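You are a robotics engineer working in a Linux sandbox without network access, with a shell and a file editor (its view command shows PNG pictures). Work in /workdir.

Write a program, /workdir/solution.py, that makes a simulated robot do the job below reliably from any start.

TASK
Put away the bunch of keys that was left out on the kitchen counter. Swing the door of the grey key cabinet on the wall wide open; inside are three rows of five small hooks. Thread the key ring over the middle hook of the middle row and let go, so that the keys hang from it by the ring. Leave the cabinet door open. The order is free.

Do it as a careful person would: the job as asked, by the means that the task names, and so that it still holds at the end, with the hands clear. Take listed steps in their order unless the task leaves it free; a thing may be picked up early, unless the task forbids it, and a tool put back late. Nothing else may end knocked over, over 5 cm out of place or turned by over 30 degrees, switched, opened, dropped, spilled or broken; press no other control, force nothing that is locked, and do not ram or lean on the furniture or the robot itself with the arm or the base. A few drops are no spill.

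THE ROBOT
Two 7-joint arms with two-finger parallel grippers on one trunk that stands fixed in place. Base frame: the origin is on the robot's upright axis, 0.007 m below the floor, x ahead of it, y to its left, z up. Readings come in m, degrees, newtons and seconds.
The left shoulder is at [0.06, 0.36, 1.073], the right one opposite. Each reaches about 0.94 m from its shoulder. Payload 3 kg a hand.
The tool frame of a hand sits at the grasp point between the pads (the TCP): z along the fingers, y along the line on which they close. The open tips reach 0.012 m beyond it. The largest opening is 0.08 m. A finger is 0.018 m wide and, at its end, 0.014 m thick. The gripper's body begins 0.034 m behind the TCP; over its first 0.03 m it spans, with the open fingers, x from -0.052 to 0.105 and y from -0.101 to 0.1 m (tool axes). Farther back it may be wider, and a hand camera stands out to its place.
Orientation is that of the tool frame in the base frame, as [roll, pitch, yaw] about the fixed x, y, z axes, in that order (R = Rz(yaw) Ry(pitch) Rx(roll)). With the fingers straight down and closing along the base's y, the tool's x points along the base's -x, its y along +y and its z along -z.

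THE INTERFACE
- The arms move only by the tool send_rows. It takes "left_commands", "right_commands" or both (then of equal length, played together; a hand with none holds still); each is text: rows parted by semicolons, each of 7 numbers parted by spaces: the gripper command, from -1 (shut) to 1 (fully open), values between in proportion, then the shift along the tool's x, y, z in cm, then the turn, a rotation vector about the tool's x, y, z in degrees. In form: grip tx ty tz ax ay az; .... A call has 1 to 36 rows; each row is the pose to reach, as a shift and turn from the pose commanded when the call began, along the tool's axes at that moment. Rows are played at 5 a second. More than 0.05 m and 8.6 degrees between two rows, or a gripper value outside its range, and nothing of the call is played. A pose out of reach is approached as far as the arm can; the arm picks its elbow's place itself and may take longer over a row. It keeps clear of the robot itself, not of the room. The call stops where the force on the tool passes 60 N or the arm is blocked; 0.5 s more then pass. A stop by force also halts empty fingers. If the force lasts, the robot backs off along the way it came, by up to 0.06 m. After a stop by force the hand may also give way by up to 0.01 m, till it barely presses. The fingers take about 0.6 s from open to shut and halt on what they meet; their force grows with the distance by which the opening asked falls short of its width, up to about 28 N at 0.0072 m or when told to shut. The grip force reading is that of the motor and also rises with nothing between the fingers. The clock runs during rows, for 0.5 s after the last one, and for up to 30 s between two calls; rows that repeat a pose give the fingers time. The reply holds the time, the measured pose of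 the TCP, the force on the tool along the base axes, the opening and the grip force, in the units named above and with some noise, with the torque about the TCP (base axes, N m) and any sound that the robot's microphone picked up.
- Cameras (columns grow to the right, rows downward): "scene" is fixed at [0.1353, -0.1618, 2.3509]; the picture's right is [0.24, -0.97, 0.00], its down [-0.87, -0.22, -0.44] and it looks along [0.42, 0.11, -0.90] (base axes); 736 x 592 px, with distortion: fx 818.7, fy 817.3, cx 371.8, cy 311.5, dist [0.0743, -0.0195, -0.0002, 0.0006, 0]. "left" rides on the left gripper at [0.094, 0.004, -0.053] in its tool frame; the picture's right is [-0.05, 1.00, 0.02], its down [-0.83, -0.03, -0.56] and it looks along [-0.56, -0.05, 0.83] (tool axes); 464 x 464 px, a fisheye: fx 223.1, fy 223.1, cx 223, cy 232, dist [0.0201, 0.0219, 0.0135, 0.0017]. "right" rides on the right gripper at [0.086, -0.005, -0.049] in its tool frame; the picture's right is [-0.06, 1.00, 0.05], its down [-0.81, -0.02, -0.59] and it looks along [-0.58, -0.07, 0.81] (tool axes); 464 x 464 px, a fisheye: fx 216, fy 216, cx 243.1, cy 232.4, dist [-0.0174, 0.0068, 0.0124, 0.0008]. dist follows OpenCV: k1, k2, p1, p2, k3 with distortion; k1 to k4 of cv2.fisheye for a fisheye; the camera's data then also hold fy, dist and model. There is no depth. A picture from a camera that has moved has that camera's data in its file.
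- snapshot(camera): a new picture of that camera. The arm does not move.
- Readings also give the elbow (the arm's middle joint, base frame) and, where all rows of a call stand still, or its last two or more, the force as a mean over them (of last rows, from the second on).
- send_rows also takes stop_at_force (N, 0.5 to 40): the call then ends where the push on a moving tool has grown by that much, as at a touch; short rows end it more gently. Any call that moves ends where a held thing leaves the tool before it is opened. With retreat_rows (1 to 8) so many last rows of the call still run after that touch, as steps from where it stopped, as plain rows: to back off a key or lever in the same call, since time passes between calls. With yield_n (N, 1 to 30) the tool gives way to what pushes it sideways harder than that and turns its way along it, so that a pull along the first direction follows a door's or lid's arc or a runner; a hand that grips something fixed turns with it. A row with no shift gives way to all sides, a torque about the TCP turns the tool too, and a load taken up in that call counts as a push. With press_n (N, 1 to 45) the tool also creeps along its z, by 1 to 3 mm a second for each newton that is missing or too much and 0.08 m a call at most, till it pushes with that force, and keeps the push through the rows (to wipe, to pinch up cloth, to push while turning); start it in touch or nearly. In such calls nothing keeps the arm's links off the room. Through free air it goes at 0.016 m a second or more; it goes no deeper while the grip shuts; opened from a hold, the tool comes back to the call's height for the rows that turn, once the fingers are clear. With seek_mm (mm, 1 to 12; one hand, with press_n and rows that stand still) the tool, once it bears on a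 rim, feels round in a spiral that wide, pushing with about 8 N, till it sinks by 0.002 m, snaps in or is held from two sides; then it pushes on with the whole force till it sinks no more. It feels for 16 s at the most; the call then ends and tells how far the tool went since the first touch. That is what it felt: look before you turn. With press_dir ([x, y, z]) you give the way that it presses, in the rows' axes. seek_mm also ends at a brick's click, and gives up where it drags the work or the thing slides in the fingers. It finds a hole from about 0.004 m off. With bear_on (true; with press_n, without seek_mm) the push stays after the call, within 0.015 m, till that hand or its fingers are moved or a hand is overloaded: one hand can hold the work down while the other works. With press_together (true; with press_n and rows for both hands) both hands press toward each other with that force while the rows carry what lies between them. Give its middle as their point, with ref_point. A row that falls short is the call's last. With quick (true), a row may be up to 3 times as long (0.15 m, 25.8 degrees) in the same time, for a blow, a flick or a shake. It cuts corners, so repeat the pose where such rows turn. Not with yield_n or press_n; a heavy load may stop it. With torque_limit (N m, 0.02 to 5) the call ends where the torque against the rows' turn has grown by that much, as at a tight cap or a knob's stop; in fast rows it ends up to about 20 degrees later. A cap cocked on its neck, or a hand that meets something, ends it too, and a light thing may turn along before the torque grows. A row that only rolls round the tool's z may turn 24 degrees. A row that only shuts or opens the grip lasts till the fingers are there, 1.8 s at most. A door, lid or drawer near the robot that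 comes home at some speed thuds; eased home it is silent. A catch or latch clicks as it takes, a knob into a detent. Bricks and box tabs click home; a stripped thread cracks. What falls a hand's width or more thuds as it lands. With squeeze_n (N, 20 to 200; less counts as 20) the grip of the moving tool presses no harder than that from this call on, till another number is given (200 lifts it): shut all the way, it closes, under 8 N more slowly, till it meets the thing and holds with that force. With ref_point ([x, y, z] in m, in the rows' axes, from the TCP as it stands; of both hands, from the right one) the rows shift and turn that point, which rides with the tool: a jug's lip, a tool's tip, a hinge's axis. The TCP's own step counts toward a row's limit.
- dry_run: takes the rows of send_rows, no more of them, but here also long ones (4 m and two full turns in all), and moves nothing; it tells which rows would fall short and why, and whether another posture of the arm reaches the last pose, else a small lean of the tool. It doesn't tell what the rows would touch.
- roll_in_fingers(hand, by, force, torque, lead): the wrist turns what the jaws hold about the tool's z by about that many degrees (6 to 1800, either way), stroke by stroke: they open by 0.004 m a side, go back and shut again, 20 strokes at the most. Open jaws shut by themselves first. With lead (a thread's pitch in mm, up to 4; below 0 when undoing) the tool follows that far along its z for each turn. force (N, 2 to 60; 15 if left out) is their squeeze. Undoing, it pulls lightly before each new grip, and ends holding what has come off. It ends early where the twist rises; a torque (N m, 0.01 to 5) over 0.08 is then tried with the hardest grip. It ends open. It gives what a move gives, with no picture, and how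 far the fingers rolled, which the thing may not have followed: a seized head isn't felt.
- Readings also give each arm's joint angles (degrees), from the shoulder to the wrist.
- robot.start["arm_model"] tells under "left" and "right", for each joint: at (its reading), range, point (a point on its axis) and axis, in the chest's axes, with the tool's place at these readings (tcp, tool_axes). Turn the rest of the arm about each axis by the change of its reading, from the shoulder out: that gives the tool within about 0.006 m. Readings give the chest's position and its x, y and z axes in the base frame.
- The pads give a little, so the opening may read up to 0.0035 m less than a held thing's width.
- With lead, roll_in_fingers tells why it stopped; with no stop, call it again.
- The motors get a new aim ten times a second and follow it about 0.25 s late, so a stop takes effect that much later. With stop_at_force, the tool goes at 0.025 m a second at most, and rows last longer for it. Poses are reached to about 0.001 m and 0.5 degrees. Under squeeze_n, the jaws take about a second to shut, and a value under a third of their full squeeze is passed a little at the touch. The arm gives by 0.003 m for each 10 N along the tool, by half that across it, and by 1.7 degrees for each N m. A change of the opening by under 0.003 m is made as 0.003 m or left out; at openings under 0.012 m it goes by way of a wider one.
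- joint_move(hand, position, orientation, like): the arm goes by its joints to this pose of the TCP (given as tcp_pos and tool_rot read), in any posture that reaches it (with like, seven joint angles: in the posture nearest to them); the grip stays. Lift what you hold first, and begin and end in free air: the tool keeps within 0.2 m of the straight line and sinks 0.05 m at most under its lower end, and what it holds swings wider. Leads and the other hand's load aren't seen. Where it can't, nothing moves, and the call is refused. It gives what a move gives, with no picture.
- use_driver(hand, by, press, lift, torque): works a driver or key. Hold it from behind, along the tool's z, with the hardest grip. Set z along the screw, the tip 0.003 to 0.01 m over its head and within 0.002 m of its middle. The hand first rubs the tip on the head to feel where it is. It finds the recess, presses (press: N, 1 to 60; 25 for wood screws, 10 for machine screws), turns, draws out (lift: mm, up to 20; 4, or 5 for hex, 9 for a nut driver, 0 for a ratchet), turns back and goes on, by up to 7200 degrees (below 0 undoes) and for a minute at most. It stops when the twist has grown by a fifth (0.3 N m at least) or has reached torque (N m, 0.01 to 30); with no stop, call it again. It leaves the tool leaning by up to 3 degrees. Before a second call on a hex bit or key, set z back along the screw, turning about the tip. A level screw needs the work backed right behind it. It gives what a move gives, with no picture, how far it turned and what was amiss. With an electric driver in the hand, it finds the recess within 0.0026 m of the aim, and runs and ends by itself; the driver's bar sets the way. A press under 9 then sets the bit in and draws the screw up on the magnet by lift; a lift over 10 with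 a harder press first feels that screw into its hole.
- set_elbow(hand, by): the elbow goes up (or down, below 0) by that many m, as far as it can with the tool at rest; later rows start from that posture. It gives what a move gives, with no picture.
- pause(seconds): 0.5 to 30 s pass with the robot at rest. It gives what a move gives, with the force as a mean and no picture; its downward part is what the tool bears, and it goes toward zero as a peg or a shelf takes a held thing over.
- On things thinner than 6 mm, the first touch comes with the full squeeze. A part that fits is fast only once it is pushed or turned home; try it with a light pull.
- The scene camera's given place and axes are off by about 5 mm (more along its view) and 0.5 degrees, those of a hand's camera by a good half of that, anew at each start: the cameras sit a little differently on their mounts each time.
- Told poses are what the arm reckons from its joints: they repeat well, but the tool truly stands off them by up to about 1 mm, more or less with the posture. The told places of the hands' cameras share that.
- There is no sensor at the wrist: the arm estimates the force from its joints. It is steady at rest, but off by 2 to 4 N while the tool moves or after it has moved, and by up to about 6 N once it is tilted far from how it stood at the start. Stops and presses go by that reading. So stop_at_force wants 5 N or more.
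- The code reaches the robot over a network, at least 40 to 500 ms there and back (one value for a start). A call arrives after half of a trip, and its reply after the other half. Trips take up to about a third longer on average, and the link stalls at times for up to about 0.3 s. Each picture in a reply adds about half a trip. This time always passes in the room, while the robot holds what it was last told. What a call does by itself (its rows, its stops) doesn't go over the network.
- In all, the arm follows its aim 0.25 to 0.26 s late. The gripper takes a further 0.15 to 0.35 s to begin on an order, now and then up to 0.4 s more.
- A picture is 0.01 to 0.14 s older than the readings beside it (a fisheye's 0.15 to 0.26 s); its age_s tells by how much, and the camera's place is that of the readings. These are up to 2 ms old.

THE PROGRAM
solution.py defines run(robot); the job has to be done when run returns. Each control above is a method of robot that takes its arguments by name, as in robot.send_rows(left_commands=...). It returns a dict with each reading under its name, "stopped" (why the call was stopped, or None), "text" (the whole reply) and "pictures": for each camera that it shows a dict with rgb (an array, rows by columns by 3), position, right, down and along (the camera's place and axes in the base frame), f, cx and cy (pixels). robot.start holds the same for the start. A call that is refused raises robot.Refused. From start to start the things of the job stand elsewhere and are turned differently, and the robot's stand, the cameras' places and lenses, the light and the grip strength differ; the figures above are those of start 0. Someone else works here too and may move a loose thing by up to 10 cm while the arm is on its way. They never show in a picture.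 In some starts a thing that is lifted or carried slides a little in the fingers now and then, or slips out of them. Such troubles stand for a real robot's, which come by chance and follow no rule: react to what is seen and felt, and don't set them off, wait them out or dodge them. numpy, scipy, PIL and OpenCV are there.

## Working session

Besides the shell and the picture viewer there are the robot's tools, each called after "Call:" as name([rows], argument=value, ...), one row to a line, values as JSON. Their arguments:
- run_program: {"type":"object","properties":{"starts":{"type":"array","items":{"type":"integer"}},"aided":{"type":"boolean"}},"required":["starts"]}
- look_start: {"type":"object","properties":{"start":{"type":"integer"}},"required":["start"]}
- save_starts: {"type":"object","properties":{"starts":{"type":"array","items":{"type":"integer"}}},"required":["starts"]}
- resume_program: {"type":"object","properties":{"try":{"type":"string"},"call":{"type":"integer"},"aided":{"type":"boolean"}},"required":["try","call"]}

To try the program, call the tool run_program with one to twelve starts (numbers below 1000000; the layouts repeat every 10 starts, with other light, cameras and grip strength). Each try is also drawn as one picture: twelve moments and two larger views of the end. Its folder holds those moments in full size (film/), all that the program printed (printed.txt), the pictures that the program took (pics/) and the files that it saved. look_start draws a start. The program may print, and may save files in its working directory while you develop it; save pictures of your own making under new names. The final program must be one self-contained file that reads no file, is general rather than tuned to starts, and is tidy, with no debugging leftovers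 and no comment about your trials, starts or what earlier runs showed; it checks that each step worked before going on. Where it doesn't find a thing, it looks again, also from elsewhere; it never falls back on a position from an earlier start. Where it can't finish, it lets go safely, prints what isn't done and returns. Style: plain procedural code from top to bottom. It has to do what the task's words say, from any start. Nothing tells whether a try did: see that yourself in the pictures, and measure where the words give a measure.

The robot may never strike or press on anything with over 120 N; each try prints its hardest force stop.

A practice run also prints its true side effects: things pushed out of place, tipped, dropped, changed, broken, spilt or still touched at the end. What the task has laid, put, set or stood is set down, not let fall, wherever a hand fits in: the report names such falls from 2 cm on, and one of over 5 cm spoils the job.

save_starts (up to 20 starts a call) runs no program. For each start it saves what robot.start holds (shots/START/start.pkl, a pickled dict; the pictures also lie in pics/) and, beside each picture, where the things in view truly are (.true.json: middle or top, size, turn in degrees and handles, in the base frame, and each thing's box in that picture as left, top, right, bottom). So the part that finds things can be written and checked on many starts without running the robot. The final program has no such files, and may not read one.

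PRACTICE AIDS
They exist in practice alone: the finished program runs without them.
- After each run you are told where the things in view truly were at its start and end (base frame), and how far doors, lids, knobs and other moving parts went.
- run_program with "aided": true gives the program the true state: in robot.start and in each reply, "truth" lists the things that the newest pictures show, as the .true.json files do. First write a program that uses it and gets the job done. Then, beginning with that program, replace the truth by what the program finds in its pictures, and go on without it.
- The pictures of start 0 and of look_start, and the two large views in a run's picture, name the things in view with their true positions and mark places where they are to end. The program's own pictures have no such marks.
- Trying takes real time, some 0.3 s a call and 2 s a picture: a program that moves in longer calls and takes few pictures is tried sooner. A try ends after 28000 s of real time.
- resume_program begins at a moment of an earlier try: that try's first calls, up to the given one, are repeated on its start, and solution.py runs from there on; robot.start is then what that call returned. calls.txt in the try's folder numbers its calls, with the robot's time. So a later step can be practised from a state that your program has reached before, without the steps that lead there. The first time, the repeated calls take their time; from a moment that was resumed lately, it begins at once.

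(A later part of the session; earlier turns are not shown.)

View /workdir/v/left.png

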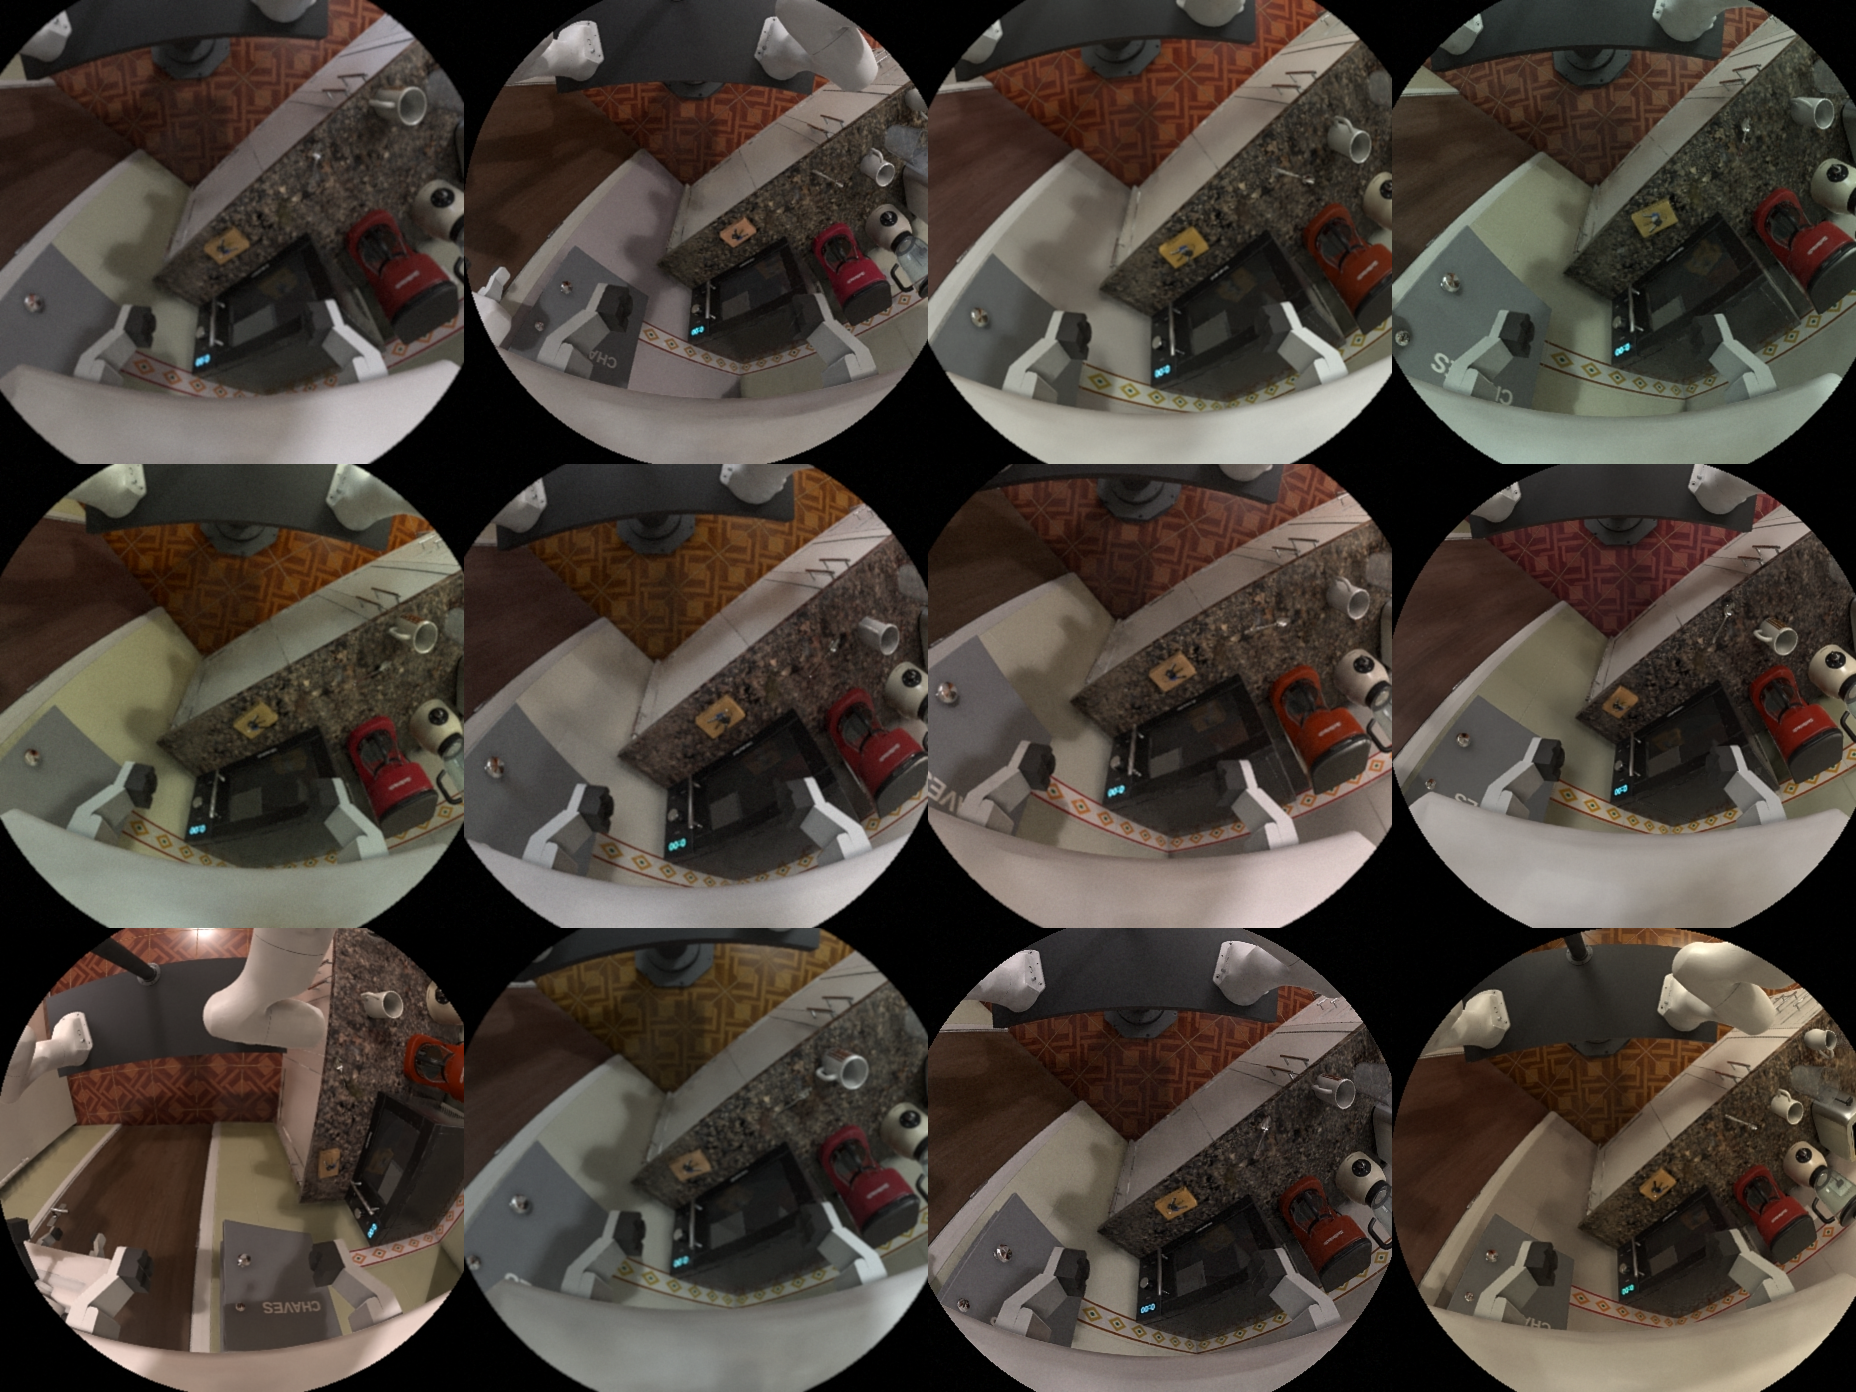

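```bash
cd /workdir; mkdir -p dev; cat > dev/base.py <<'EOF'
import math, pickle, time
import cv2
import numpy as np
from scipy.spatial.transform import Rotation as Rot

UP = np.array([0.0, 0.0, 1.0])
S = {}

def unit(v):
    v = np.asarray(v, float)
    return v / np.linalg.norm(v)

def heading(deg):
    return np.array([math.cos(math.radians(deg)), math.sin(math.radians(deg)), 0.0])

def frame(z, x):
    z = unit(z); x = unit(np.asarray(x, float) - z * np.dot(x, z))
    return np.column_stack([x, np.cross(z, x), z])

def turn(axis, deg):
    return Rot.from_rotvec(unit(axis) * math.radians(deg)).as_matrix()

def pose(hand='left', r=None):
    r = r or S['last']
    return np.array(r[hand + '_tcp_pos'], float), Rot.from_euler('xyz', r[hand + '_tool_rot'], degrees=True).as_matrix()

def note(r):
    S['last'] = {**S.get('last', {}), **r}
    return r

def init(robot):
    S.clear(); S['robot'] = robot; S['grip'] = {'left': 1.0, 'right': 1.0}; S['n'] = 0; S['log'] = []
    note(robot.start)
    for h in S['grip']:
        S['grip'][h] = -1.0 if robot.start[h+'_grip_force'] > 8 else float(np.clip(robot.start[h+'_opening'] / 0.04 - 1, -1, 1))

def show(tag, hand='left'):
    r = S['last']
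    print(tag, 't', r['time'], 'stop', r['stopped'], 'p', r[hand+'_tcp_pos'], 'rot', r[hand+'_tool_rot'], 'F', r[hand+'_wrist_force'], 'open', r[hand+'_opening'], r[hand+'_grip_force'], 'q', r[hand+'_joint angles'])

def path(way, hand='left', step=0.04, ang=8.0, grip=None, hold=0, **kw):
    if grip is not None: S['grip'][hand] = grip
    p, R = pose(hand)
    pts = []
    for q, Q in way:
        Q = R if Q is None else Q
        rv = Rot.from_matrix(R.T @ Q).as_rotvec()
        n = max(1, math.ceil(np.linalg.norm(q - p) / step), math.ceil(math.degrees(np.linalg.norm(rv)) / ang))
        pts += [(p + (q - p) * k / n, R @ Rot.from_rotvec(rv * k / n).as_matrix()) for k in range(1, n + 1)]
        p, R = q, Q
    pts += [pts[-1]] * hold
    while pts:
        p, R = pose(hand)
        part, pts = pts[:36], pts[36:]
        rows = '; '.join('%.3f ' % S['grip'][hand] + ' '.join('%.3f' % v for v in np.r_[R.T @ (q - p) * 100, Rot.from_matrix(R.T @ Q).as_rotvec(degrees=True)]) for q, Q in part)
        r = note(S['robot'].send_rows(**{hand + '_commands': rows}, **kw))
        if r['stopped']: break
    return r

def move(p, R=None, **kw):
    return path([(np.asarray(p, float), R)], **kw)

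def snap(cam, tag=''):
    r = S['robot'].snapshot(camera=cam)
    pic = r['pictures'][cam]
    S['n'] += 1
    pickle.dump({'pic': pic, 'truth': r.get('truth'), 'read': {k: v for k, v in S['last'].items() if k not in ('pictures',)}, 'tag': tag, 'cam': cam}, open('snap%02d_%s.pkl' % (S['n'], tag), 'wb'))
    return pic

def thing(r, name):
    t = r['truth']
    if isinstance(t, dict): t = t['things']
    for x in t:
        if name in x['name']: return x

def mount(hand='left'):
    st = S['robot'].start
    pic = st['pictures'][hand]; p, R = pose(hand, st)
    return R.T @ (pic['position'] - p), R.T @ np.column_stack([pic['right'], pic['down'], pic['along']])
EOF
cat > dev/e1.py <<'EOF'

def run(robot):
    init(robot)
    print(robot.start['truth'])
    keys = thing(robot.start, 'bunch'); door = thing(robot.start, 'door')
    piv = np.array(door['pivot']); c = np.array(door['centre'])
    d = unit((c - piv) * [1, 1, 0])
    u = turn(UP, door['now']) @ d
    n = np.cross(u, UP)
    print('u', u, 'n', n)
    k = np.array(keys['centre'])
    R = frame(-UP, n)
    t0 = time.time()
    r = move(k + n * 0.12 + u*0.06 + UP * 0.30, R)
    print(time.time() - t0, r.keys(), r['pictures'].keys(), r['text'])
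    snap('left', 'a')
    r = move(k + n * 0.02 + u*0.03 + UP * 0.12, R); show('b')
    snap('left', 'b')
    r = move(k + u*0.02 + UP * 0.04, R, stop_at_force=8); show('c')
    snap('left', 'c'); snap('scene', 'cs')
    r = move(k + u*0.02 - n*0.04 + UP * 0.025, R, stop_at_force=8); show('d')
    snap('left', 'd')
    r = move(k + n * 0.12 + u*0.06 + UP * 0.30, R)
    r = robot.snapshot(camera='left'); print(r.keys(), r['text'])
    R2 = frame(-n, -UP)
    r = move(piv + u * 0.2 + n * 0.30, R2); show('e'); print(r['text'])
    snap('left', 'e'); snap('scene', 'es')
EOF
cat dev/base.py dev/e1.py > solution.py
```

```text
(no output)
```

Call:
run_program(starts=[0,2], aided=true)

```text
start 0: the program ran to its end; ended at 21 s after 14 calls; force stops 0; side effects: none; picture: runs/002_start0/film.png
truly, at the start (base frame, m): key cabinet door middle [0.709, -0.146, 1.307], turned to 18.2 degrees (shut 0.0, open 105.0); bunch of keys middle [0.748, 0.167, 0.945], turned 134.0 degrees; middle third key hook top [0.772, -0.218, 1.316], turned -136.0 degrees
truly, at the end (base frame, m): key cabinet door middle [0.709, -0.146, 1.307], turned to 18.2 degrees (shut 0.0, open 105.0); bunch of keys middle [0.748, 0.167, 0.945], turned 134.0 degrees; middle third key hook top [0.772, -0.218, 1.316], turned -136.0 degrees
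truly, parts that move: key cabinet door turns from 0 (shut) to 105 (open) degrees: 18.2 at the start, 18.2 to 18.2 on the way, 18.2 at the end; microwave door turns from 0 (shut) to 100 (open) degrees: 0 at the start, 0 to 0 on the way, 0 at the end; microwave time dial turns from 0 (shut) to 330 (open) degrees: -0 at the start, -0 to -0 on the way, -0 at the end; microwave stop button slides from 0 (shut) to 2 (open) mm: -0 at the start, -0 to -0 on the way, -0 at the end; microwave start button slides from 0 (shut) to 2 (open) mm: -0 at the start, -0 to -0 on the way, -0 at the end; microwave turntable turns from 0 (shut) to 90 (open) degrees: 0 at the start, 0 to 0 on the way, 0 at the end; coffee machine switch turns from -7 (shut) to 7 (open) degrees: -7 at the start, -7 to -7 on the way, -7 at the end; right counter cupboard door turns from 0 (shut) to 94 (open) degrees: 0 at the start, 0 to 0 on the way, 0 at the end
left_elbow', 'right_tcp_pos', 'right_tool_rot', 'right_wrist_force', 'right_ft_torque', 'right_opening', 'right_grip_force', 'right_joint angles', 'right_elbow', "left joints allow a turn about the tool's z of", 'chest position', 'chest axes', 'truth', 'pictures']) dict_keys([]) time: 1.8
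left_tcp_pos: [0.6204, 0.2064, 1.2453]
left_tool_rot: [-179.8, -0.2, 136.4]
left_wrist_force: [0.7, 1.3, 2.2]
left_ft_torque: [-0.16, 0.09, -0.11]
left_opening: 0.0801
left_grip_force: 0.0
left_joint angles: [13.1, 4.7, 2.3, 86.9, -0.1, 88.7, -28.2]
left_elbow: [0.165, 0.3322, 1.3809]
right_tcp_pos: [0.2994, -0.154, 1.4809]
right_tool_rot: [-180.0, 0.0, 179.9]
right_wrist_force: [0.0, 0.2, 0.1]
right_ft_torque: [0.1, -0.08, 0.17]
right_opening: 0.0801
right_grip_force: 0.0
right_joint angles: [31.0, -21.2, 5.7, 75.4, 2.5, 125.7, 37.9]
right_elbow: [0.024, -0.3721, 1.3969]
left joints allow a turn about the tool's z of: [180.0, -140.0]
chest position: [-0.0004, -0.0, 1.0729]
chest axes: [[1.0, 0.0, 0.0002], [0.0, 1.0, 0.0], [-0.0002, 0.0, 1.0]]
b t 4.7 stop None p [0.7131, 0.1603, 1.0654] rot [179.8, 0.3, 136.6] F [1.9, 0.4, 1.5] open 0.0801 0.0 q [14.3, 24.3, 3.3, 86.0, -1.5, 69.4, -25.6]
c t 9.7 stop None p [0.7344, 0.151, 0.9852] rot [-179.7, 0.0, 136.6] F [0.2, 2.0, 2.8] open 0.0801 0.1 q [14.5, 32.6, 3.4, 84.7, -1.8, 62.8, -25.2]
d t 12.5 stop None p [0.7624, 0.1248, 0.9699] rot [179.9, -0.2, 136.3] F [0.2, 1.9, 0.2] open 0.0801 0.2 q [16.2, 40.9, 3.4, 73.2, -2.7, 66.1, -23.9]
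dict_keys(['stopped', 'text', 'taken', 'truth', 'pictures']) taken
e t 20.1 stop None p [0.4869, -0.0141, 1.3071] rot [-145.5, 90.0, 171.3] F [2.1, 2.9, 4.3] open 0.0801 0.0 q [-21.8, -41.4, 54.6, 129.2, 143.8, 26.9, -112.8]
time: 20.1
left_tcp_pos: [0.4869, -0.0141, 1.3071]
left_tool_rot: [-145.5, 90.0, 171.3]
left_wrist_force: [2.1, 2.9, 4.3]
left_ft_torque: [0.73, 0.04, -0.37]
left_opening: 0.0801
left_grip_force: 0.0
left_joint angles: [-21.8, -41.4, 54.6, 129.2, 143.8, 26.9, -112.8]
left_elbow: [-0.076, 0.233, 1.342]
right_tcp_pos: [0.2997, -0.1541, 1.4807]
right_tool_rot: [-180.0, -0.1, 179.9]
right_wrist_force: [-0.4, -0.7, 0.0]
right_ft_torque: [0.1, -0.05, 0.07]
right_opening: 0.0801
right_grip_force: 0.0
right_joint angles: [31.0, -21.2, 5.7, 75.4, 2.5, 125.7, 37.9]
right_elbow: [0.024, -0.3721, 1.3969]
left joints allow a turn about the tool's z of: [150.0, -270.0]
chest position: [-0.0002, -0.0001, 1.0729]
chest axes: [[1.0, 0.0, 0.0001], [0.0, 1.0, 0.0001], [-0.0001, -0.0001, 1.0]]

start 2: the program ran to its end; ended at 20 s after 14 calls; force stops 0; side effects: none; picture: runs/002_start2/film.png
truly, at the start (base frame, m): key cabinet door middle [0.714, -0.059, 1.301], turned to 14.3 degrees (shut 0.0, open 105.0); bunch of keys middle [0.737, 0.274, 0.938], turned -38.0 degrees; middle third key hook top [0.775, -0.119, 1.31], turned -133.0 degrees
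truly, at the end (base frame, m): key cabinet door middle [0.714, -0.059, 1.301], turned to 14.3 degrees (shut 0.0, open 105.0); bunch of keys middle [0.737, 0.274, 0.938], turned -38.0 degrees; middle third key hook top [0.775, -0.119, 1.31], turned -133.0 degrees
truly, parts that move: key cabinet door turns from 0 (shut) to 105 (open) degrees: 14.3 at the start, 14.3 to 14.3 on the way, 14.3 at the end; microwave door turns from 0 (shut) to 100 (open) degrees: 0 at the start, 0 to 0 on the way, 0 at the end; microwave time dial turns from 0 (shut) to 330 (open) degrees: -0 at the start, -0 to -0 on the way, -0 at the end; microwave stop button slides from 0 (shut) to 2 (open) mm: -0 at the start, -0 to -0 on the way, -0 at the end; microwave start button slides from 0 (shut) to 2 (open) mm: -0 at the start, -0 to -0 on the way, -0 at the end; microwave turntable turns from 0 (shut) to 90 (open) degrees: 0 at the start, 0 to 0 on the way, 0 at the end; coffee machine switch turns from -7 (shut) to 7 (open) degrees: -7 at the start, -7 to -7 on the way, -7 at the end; right counter cupboard door turns from 0 (shut) to 94 (open) degrees: 0 at the start, 0 to 0 on the way, 0 at the end
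t angles', 'left_elbow', 'right_tcp_pos', 'right_tool_rot', 'right_wrist_force', 'right_ft_torque', 'right_opening', 'right_grip_force', 'right_joint angles', 'right_elbow', "left joints allow a turn about the tool's z of", 'chest position', 'chest axes', 'truth', 'pictures']) dict_keys([]) time: 2.1
left_tcp_pos: [0.6073, 0.3064, 1.2382]
left_tool_rot: [-179.7, -0.1, 139.5]
left_wrist_force: [-2.6, 0.3, 1.3]
left_ft_torque: [-0.03, -0.44, -0.14]
left_opening: 0.08
left_grip_force: 0.1
left_joint angles: [6.1, -1.5, -0.6, 95.7, 0.1, 86.1, -35.0]
left_elbow: [0.1338, 0.3531, 1.3909]
right_tcp_pos: [0.3073, -0.1347, 1.4527]
right_tool_rot: [180.0, 0.0, -180.0]
right_wrist_force: [0.7, 1.0, 0.6]
right_ft_torque: [-0.21, -0.04, 0.01]
right_opening: 0.08
right_grip_force: 0.0
right_joint angles: [24.1, -23.2, 10.9, 82.5, 4.9, 120.2, 36.6]
right_elbow: [0.008, -0.3661, 1.3951]
left joints allow a turn about the tool's z of: [170.0, -150.0]
chest position: [-0.0005, -0.0001, 1.0729]
chest axes: [[1.0, 0.0, 0.0003], [0.0, 1.0, 0.0001], [-0.0003, -0.0001, 1.0]]
b t 4.3 stop None p [0.7031, 0.2637, 1.0579] rot [179.7, 0.0, 139.7] F [-2.9, -0.9, 1.7] open 0.08 0.0 q [7.7, 18.4, 1.0, 95.8, -0.7, 65.7, -31.4]
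c t 8.7 stop None p [0.7235, 0.2589, 0.9777] rot [-179.8, 0.2, 139.7] F [-2.4, 3.0, 0.3] open 0.08 0.1 q [7.5, 26.3, 1.3, 95.9, -0.4, 57.7, -31.4]
d t 11.9 stop None p [0.754, 0.2326, 0.963] rot [179.9, -0.1, 139.4] F [-2.0, 1.1, 2.4] open 0.08 0.0 q [9.1, 33.7, 1.6, 86.3, -1.2, 60.1, -29.6]
dict_keys(['stopped', 'text', 'taken', 'truth', 'pictures']) taken
e t 19.1 stop None p [0.4793, 0.0695, 1.3013] rot [34.1, 90.0, -6.1] F [-4.7, 2.0, -0.1] open 0.08 0.0 q [-7.7, -41.8, 37.6, 138.8, 140.9, 26.4, -118.9]
time: 19.1
left_tcp_pos: [0.4793, 0.0695, 1.3013]
left_tool_rot: [34.1, 90.0, -6.1]
left_wrist_force: [-4.7, 2.0, -0.1]
left_ft_torque: [-0.24, 0.1, 0.22]
left_opening: 0.08
left_grip_force: 0.0
left_joint angles: [-7.7, -41.8, 37.6, 138.8, 140.9, 26.4, -118.9]
left_elbow: [-0.0941, 0.2891, 1.352]
right_tcp_pos: [0.3077, -0.1343, 1.4526]
right_tool_rot: [180.0, 0.0, -180.0]
right_wrist_force: [2.3, 1.7, 1.1]
right_ft_torque: [-0.23, 0.04, -0.08]
right_opening: 0.08
right_grip_force: 0.0
right_joint angles: [24.1, -23.2, 10.9, 82.5, 4.9, 120.2, 36.6]
right_elbow: [0.008, -0.3661, 1.3951]
left joints allow a turn about the tool's z of: [140.0, -280.0]
chest position: [-0.0002, 0.0001, 1.0729]
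chest axes: [[1.0, 0.0, 0.0], [0.0, 1.0, -0.0002], [0.0, 0.0002, 1.0]]
```

```bash
cd /workdir; ls runs/002_start0 runs/002_start0/*/; cat runs/002_start0/calls.txt | cut -c1-200; head -c 1500 runs/002_start0/printed.txt; python3 -c "
import cv2,numpy as np,pickle,glob
rows=[]
for s in (0,2):
    ims=[]
    for t in 'bcd':
        f=glob.glob(f'runs/002_start{s}/snap*_{t}.pkl')[0]
        im=pickle.load(open(f,'rb'))['pic']['rgb'][:,:,::-1]
        ims.append(cv2.resize(im,None,fx=1.5,fy=1.5,interpolation=cv2.INTER_CUBIC))
    rows.append(np.hstack(ims))
cv2.imwrite('v/a.png',np.vstack(rows))
"
```

```text
runs/002_start0:
calls.txt
film
film.png
pics
printed.txt
snap01_a.pkl
snap02_b.pkl
snap03_c.pkl
snap04_cs.pkl
snap05_d.pkl
snap06_e.pkl
snap07_es.pkl
solution.py

runs/002_start0/film/:
00_0s.png
01_0s.png
02_10s.png
03_10s.png
04_10s.png
05_10s.png
06_15s.png
07_15s.png
08_20s.png
09_20s.png
10_21s.png
11_21s.png

runs/002_start0/pics/:
000_left.json
000_left.png
000_right.json
000_right.png
000_scene.json
000_scene.png
002_left.json
002_left.png
004_left.json
004_left.png
007_left.json
007_left.png
008_scene.json
008_scene.png
010_left.json
010_left.png
013_left.json
013_left.png
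015_left.json
015_left.png
016_scene.json
016_scene.png
1 1.8 s send_rows
2 2.0 s snapshot
3 4.7 s send_rows
4 4.9 s snapshot
5 9.7 s send_rows
6 9.9 s snapshot
7 10.1 s snapshot
8 12.5 s send_rows
9 12.7 s snapshot
10 15.3 s send_rows
11 15.4 s snapshot
12 20.1 s send_rows
13 20.2 s snapshot
14 20.5 s snapshot
[{'name': 'key cabinet door', 'centre': [0.709, -0.146, 1.307], 'handles': [[0.603, -0.162, 1.271]], 'moves': 'turns', 'axis': [0.0, 0.0, -1.0], 'pivot': [0.841, -0.075, 1.307], 'now': 18.2, 'shut_open': [0.0, 105.0]}, {'name': 'bunch of keys', 'centre': [0.748, 0.167, 0.945], 'size': [0.07, 0.064, 0.007], 'yaw': 134.0, 'tilt': 0, 'foot_top_z': [0.941, 0.948]}, {'name': 'middle third key hook', 'top': [0.772, -0.218, 1.316], 'size': [0.006, 0.009], 'yaw': -136.0}]
u [-0.68867272 -0.72507233  0.        ] n [-0.72507233  0.68867272  0.        ]
2.496150493621826 dict_keys(['stopped', 'text', 'time', 'left_tcp_pos', 'left_tool_rot', 'left_wrist_force', 'left_ft_torque', 'left_opening', 'left_grip_force', 'left_joint angles', 'left_elbow', 'right_tcp_pos', 'right_tool_rot', 'right_wrist_force', 'right_ft_torque', 'right_opening', 'right_grip_force', 'right_joint angles', 'right_elbow', "left joints allow a turn about the tool's z of", 'chest position', 'chest axes', 'truth', 'pictures']) dict_keys([]) time: 1.8
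left_tcp_pos: [0.6204, 0.2064, 1.2453]
left_tool_rot: [-179.8, -0.2, 136.4]
left_wrist_force: [0.7, 1.3, 2.2]
left_ft_torque: [-0.16, 0.09, -0.11]
left_opening: 0.0801
left_grip_force: 0.0
left_joint angles: [13.1, 4.7, 2.3, 86.9, -0.1, 88.7, -28.2]
left_elbow: [0.165, 0.3322, 1.3809]
right_tcp_pos: [0.2994, -0.154, 1.4809]
right_tool_rot: [-180.0, 0.0, 179.9]
right_wrist_force: [0.0, 0.2, 0.1]
right_ft_torque: [0.1, -0.08, 0.17]
right_opening: 0.0801
right_grip_force: 0.0
```

View /workdir/v/a.png

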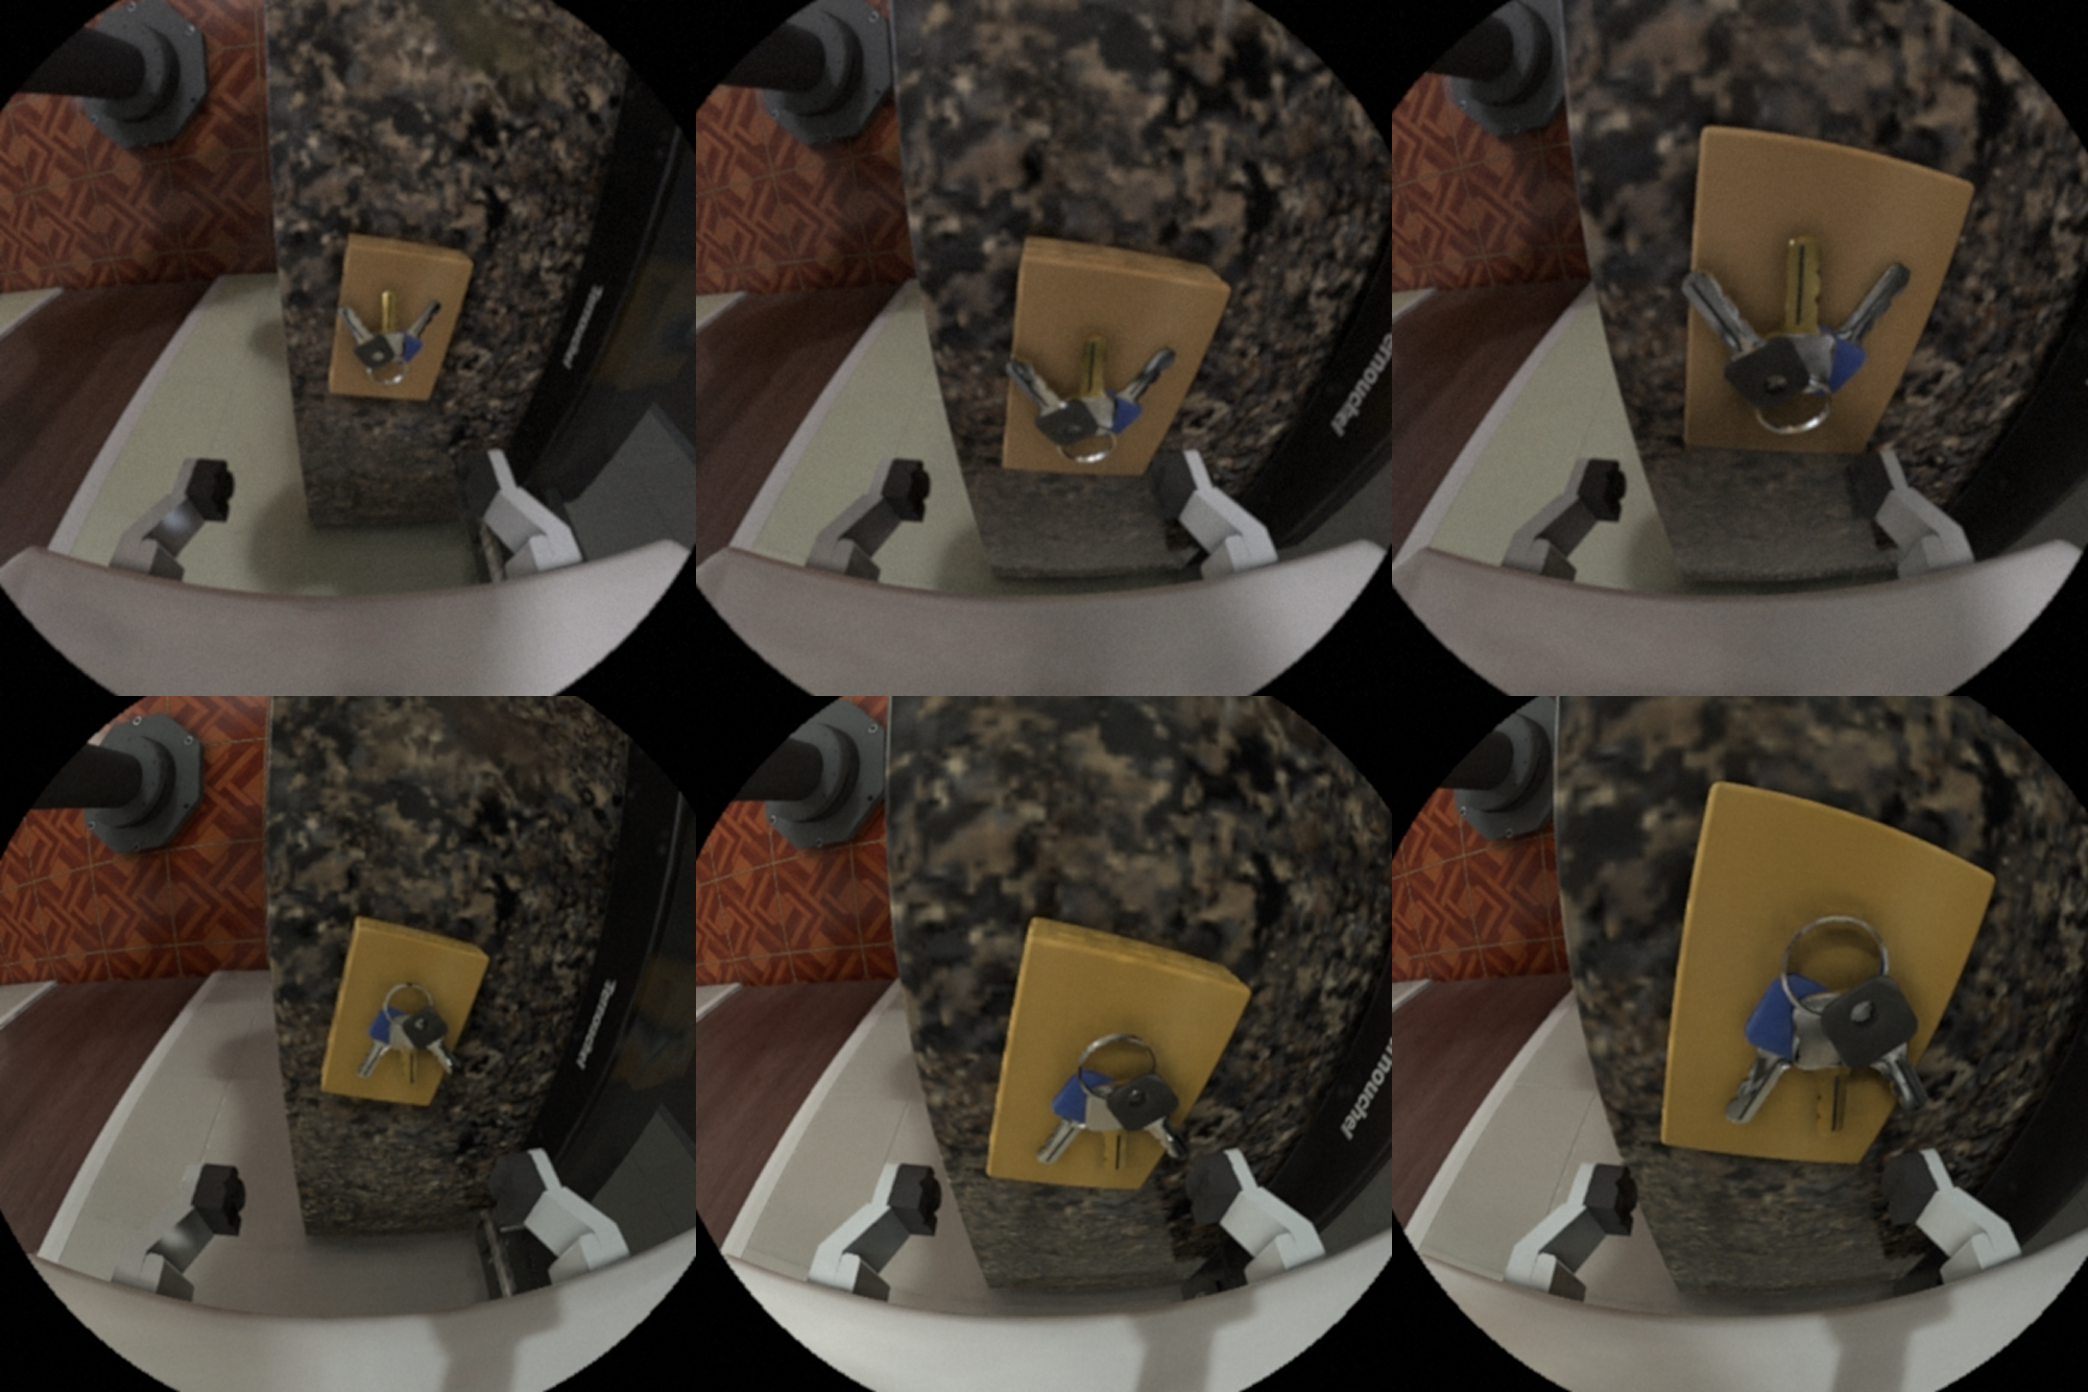

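View /workdir/runs/002_start0/film.png

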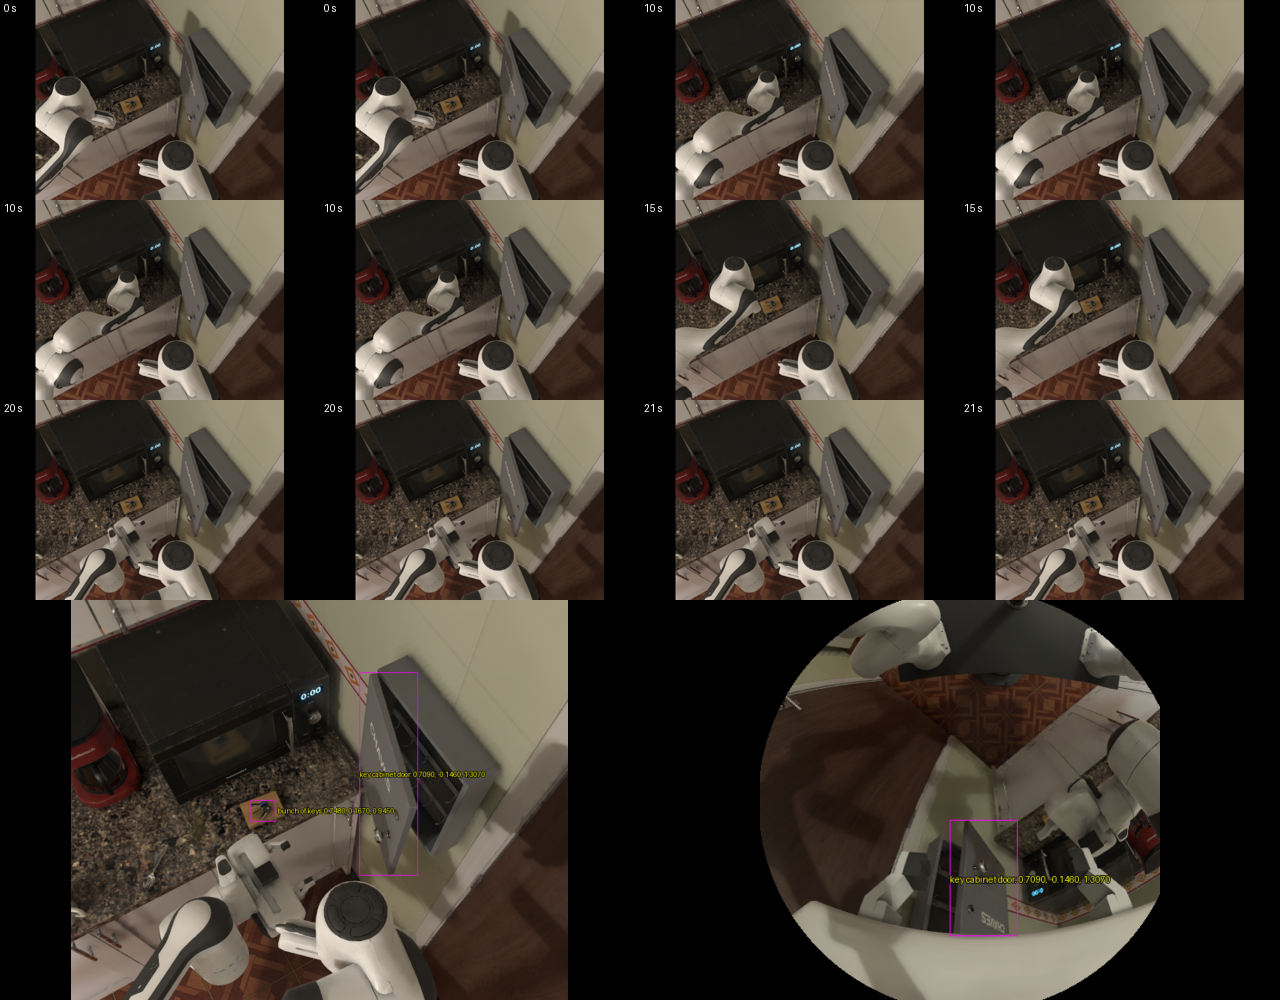

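```bash
cd /workdir; cat > dev/cam.py <<'EOF'

def project(pic, pts):
    """Pixels of base-frame points."""
    d = np.asarray(pts, float) - pic['position']
    x, y, z = d @ pic['right'], d @ pic['down'], d @ pic['along']
    k = np.r_[pic.get('dist', []), np.zeros(5)]
    if pic.get('model') == 'fisheye':
        r = np.hypot(x, y) + 1e-12
        t = np.minimum(np.arctan2(r, z), 1.5)
        s = t * (1 + t**2 * (k[0] + t**2 * (k[1] + t**2 * (k[2] + t**2 * k[3])))) / r
        a, b = x * s, y * s
    else:
        z = np.maximum(z, 1e-3)
        x, y = x / z, y / z
        r2 = np.minimum(x * x + y * y, 3.0)
        s = 1 + r2 * (k[0] + r2 * (k[1] + r2 * k[4]))
        a = x * s + 2 * k[2] * x * y + k[3] * (r2 + 2 * x * x)
        b = y * s + 2 * k[3] * x * y + k[2] * (r2 + 2 * y * y)
    return np.stack([pic['f'] * a + pic['cx'], pic.get('fy', pic['f']) * b + pic['cy']], -1)

def rays(pic, px):
    px = np.asarray(px, float)
    K = np.array([[pic['f'], 0, pic['cx']], [0, pic.get('fy', pic['f']), pic['cy']], [0, 0, 1]])
    k = np.r_[pic.get('dist', []), np.zeros(5)]
    if pic.get('model') == 'fisheye':
        a, b = (px[..., 0] - K[0, 2]) / K[0, 0], (px[..., 1] - K[1, 2]) / K[1, 1]
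        r = np.hypot(a, b) + 1e-12
        t = r.copy()
        for _ in range(12):
            t = r / (1 + t**2 * (k[0] + t**2 * (k[1] + t**2 * (k[2] + t**2 * k[3]))))
        v = np.stack([a / r * np.sin(t), b / r * np.sin(t), np.cos(t)], -1)
    else:
        ab = cv2.undistortPoints(px.reshape(-1, 1, 2), K, k[:5]).reshape(px.shape)
        v = np.concatenate([ab, np.ones(ab.shape[:-1] + (1,))], -1)
        v /= np.linalg.norm(v, axis=-1, keepdims=True)
    return v @ np.array([pic['right'], pic['down'], pic['along']])

def on_plane(pic, px, p0, nrm):
    d = rays(pic, px)
    return pic['position'] + d * (((p0 - pic['position']) @ nrm) / (d @ nrm))[..., None]

def rectify(pic, origin, ex, ey, w, h, res, img=None):
    a = (np.arange(w) - (w - 1) / 2) * res; b = (np.arange(h) - (h - 1) / 2) * res
    P = origin + a[None, :, None] * ex + b[:, None, None] * ey
    m = project(pic, P).astype(np.float32)
    return cv2.remap(pic['rgb'] if img is None else img, m[..., 0], m[..., 1], cv2.INTER_CUBIC)

def meet(os, ds):
    A = np.zeros((3, 3)); b = np.zeros(3)
    for o, d in zip(os, ds):
        M = np.eye(3) - np.outer(d, d); A += M; b += M @ o
    return np.linalg.solve(A, b)
EOF
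cat > dev/u.py <<'EOF'
import glob, json, sys
exec(open('/workdir/dev/base.py').read()); exec(open('/workdir/dev/cam.py').read())
np.set_printoptions(precision=4,suppress=True,linewidth=200)
def load(pat): return pickle.load(open(sorted(glob.glob(pat))[-1],'rb'))
def save(name,rgb): cv2.imwrite('/workdir/v/'+name+'.png',rgb[:,:,::-1] if rgb.ndim==3 else rgb)
def grid(im,res,step,col=(0,255,0)):
    im=im.copy(); h,w=im.shape[:2]; o=im.copy()
    for k in range(-100,100):
        x=int(round((w-1)/2+k*step/res)); y=int(round((h-1)/2+k*step/res))
        cv2.line(o,(x,0),(x,h),col,1); cv2.line(o,(0,y),(w,y),col,1)
    im=cv2.addWeighted(im,.8,o,.2,0)
    for k in range(-100,100):
        x=int(round((w-1)/2+k*step/res)); y=int(round((h-1)/2+k*step/res))
        cv2.putText(im,'%g'%round(k*step*1000),(x,10),0,.35,(255,255,0)); cv2.putText(im,'%g'%round(k*step*1000),(0,y),0,.35,(255,255,0))
    return im
def tile(ims,n):
    ims=list(ims)
    h=max(i.shape[0] for i in ims); w=max(i.shape[1] for i in ims)
    ims=[np.pad(i if i.ndim==3 else np.dstack([i]*3),((0,h-i.shape[0]),(0,w-i.shape[1]),(0,0))) for i in ims]
    while len(ims)%n: ims.append(ims[0]*0)
    return np.vstack([np.hstack(ims[k:k+n]) for k in range(0,len(ims),n)])
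def truth(i):
    T={}
    for j in (i%10,i%10+10,i):
        for f in glob.glob(f'/workdir/shots/{j}/pics/*.true.json'):
            for t in json.load(open(f))['things']: T[t['name'].split()[-1]]=t
    d=T['door']; piv=np.array(d['pivot']); c=np.array(d['centre'])
    h=np.array(d['handles'][0])
    u=turn(UP,d['now']+math.degrees(math.atan2(0.0365,0.2508)))@unit((h-piv)*[1,1,0])
    T.update(piv=piv,u=u,n=np.cross(u,UP),now=d['now'],knob=h)
    return T
def gam(im,g=0.6): return (255*(im/255.)**g).astype(np.uint8)
EOF
cat > /tmp/a.py <<'EOF'
exec(open('/workdir/dev/u.py').read())
ims=[]
for s in (0,2):
    T=truth(s); k=T['keys']
    d=load(f'runs/002_start{s}/snap*_d.pkl')
    ex=heading(k['yaw']); 
    ims.append(grid(gam(rectify(d['pic'],np.array(k['centre']),ex,-np.cross(UP,ex),900,700,0.00015)),0.00015,0.01))
for s in (0,2):
    T=truth(s); d=load(f'runs/002_start{s}/snap*_e.pkl')
    ims.append(np.hstack([d['pic']['rgb'],load(f'runs/002_start{s}/snap*_a.pkl')['pic']['rgb']])[:,:900])
save('a',tile(ims,2))
for i in range(10):
    T=truth(i); B=np.array([T['u'],T['n'],UP]); yaw=math.degrees(math.atan2(T['u'][1],T['u'][0]))
    D=turn(UP,-T['now'])@B.T
    print(i,round(yaw,1),T['now'],'keys',B@(T['keys']['centre']-T['piv']),round((T['keys']['yaw']-yaw+90+180)%360-180),'hook',B@(T['hook']['top']-T['piv']) if 'hook' in T else None,'knob',(T['knob']-T['piv'])@D,(T['door']['centre']-T['piv'])@D,'Lsh',B@([.06,.36,1.073]-T['piv']))
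EOF
python3 /tmp/a.py
```

```text
0 -133.4 18.2 keys [-0.1118  0.2339 -0.362 ] -3 hook [ 0.1513 -0.0482  0.009 ] knob [ 0.2508  0.0365 -0.036 ] [0.1499 0.0002 0.    ] Lsh [ 0.2212  0.8662 -0.234 ]
1 -132.8 0.0 keys [-0.1214  0.3031 -0.363 ] 13 hook None knob [ 0.2519  0.0367 -0.036 ] [ 0.1507 -0.0005 -0.001 ] Lsh [ 0.2122  0.8241 -0.225 ]
2 -130.6 14.3 keys [-0.1219  0.2359 -0.363 ] -177 hook [ 0.152  -0.0485  0.009 ] knob [ 0.2518  0.0366 -0.036 ] [ 0.1507 -0.0003  0.    ] Lsh [ 0.2529  0.8062 -0.228 ]
3 -126.0 19.4 keys [-0.1212  0.2893 -0.363 ] 152 hook None knob [ 0.2518  0.0366 -0.036 ] [ 0.1501 -0.0008  0.    ] Lsh [ 0.1722  0.8165 -0.221 ]
4 -138.6 0.0 keys [-0.1315  0.2761 -0.362 ] -7 hook [ 0.1514 -0.0492  0.009 ] knob [ 0.2517  0.0366 -0.036 ] [ 0.1501 -0.0009  0.    ] Lsh [ 0.2032  0.9005 -0.233 ]
5 -135.9 15.3 keys [-0.1329  0.2666 -0.362 ] -168 hook [ 0.1513 -0.0484  0.009 ] knob [ 0.2514  0.0366 -0.036 ] [ 0.15   -0.0009  0.    ] Lsh [ 0.2661  0.809  -0.233 ]
6 -135.3 16.6 keys [-0.1356  0.2766 -0.363 ] -5 hook [ 0.1518 -0.0482  0.008 ] knob [ 0.2514  0.0366 -0.036 ] [ 0.1499 -0.0005  0.    ] Lsh [ 0.2345  0.8069 -0.218 ]
7 -131.2 0.0 keys [-0.0966  0.1204 -0.362 ] -5 hook [ 0.152 -0.048  0.009] knob [ 0.2513  0.0366 -0.036 ] [0.1502 0.0001 0.    ] Lsh [ 0.1553  0.8395 -0.232 ]
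8 -89.7 18.4 keys [-0.1138  0.1384 -0.363 ] 6 hook [ 0.1513 -0.0482  0.008 ] knob [ 0.2518  0.0366 -0.036 ] [ 0.1502 -0.0007 -0.001 ] Lsh [ 0.1636  0.6139 -0.235 ]
9 -136.3 20.4 keys [-0.1145  0.1575 -0.362 ] -16 hook [ 0.1517 -0.0487  0.009 ] knob [ 0.252   0.0367 -0.036 ] [ 0.1505 -0.0005  0.    ] Lsh [ 0.2435  0.88   -0.234 ]
```

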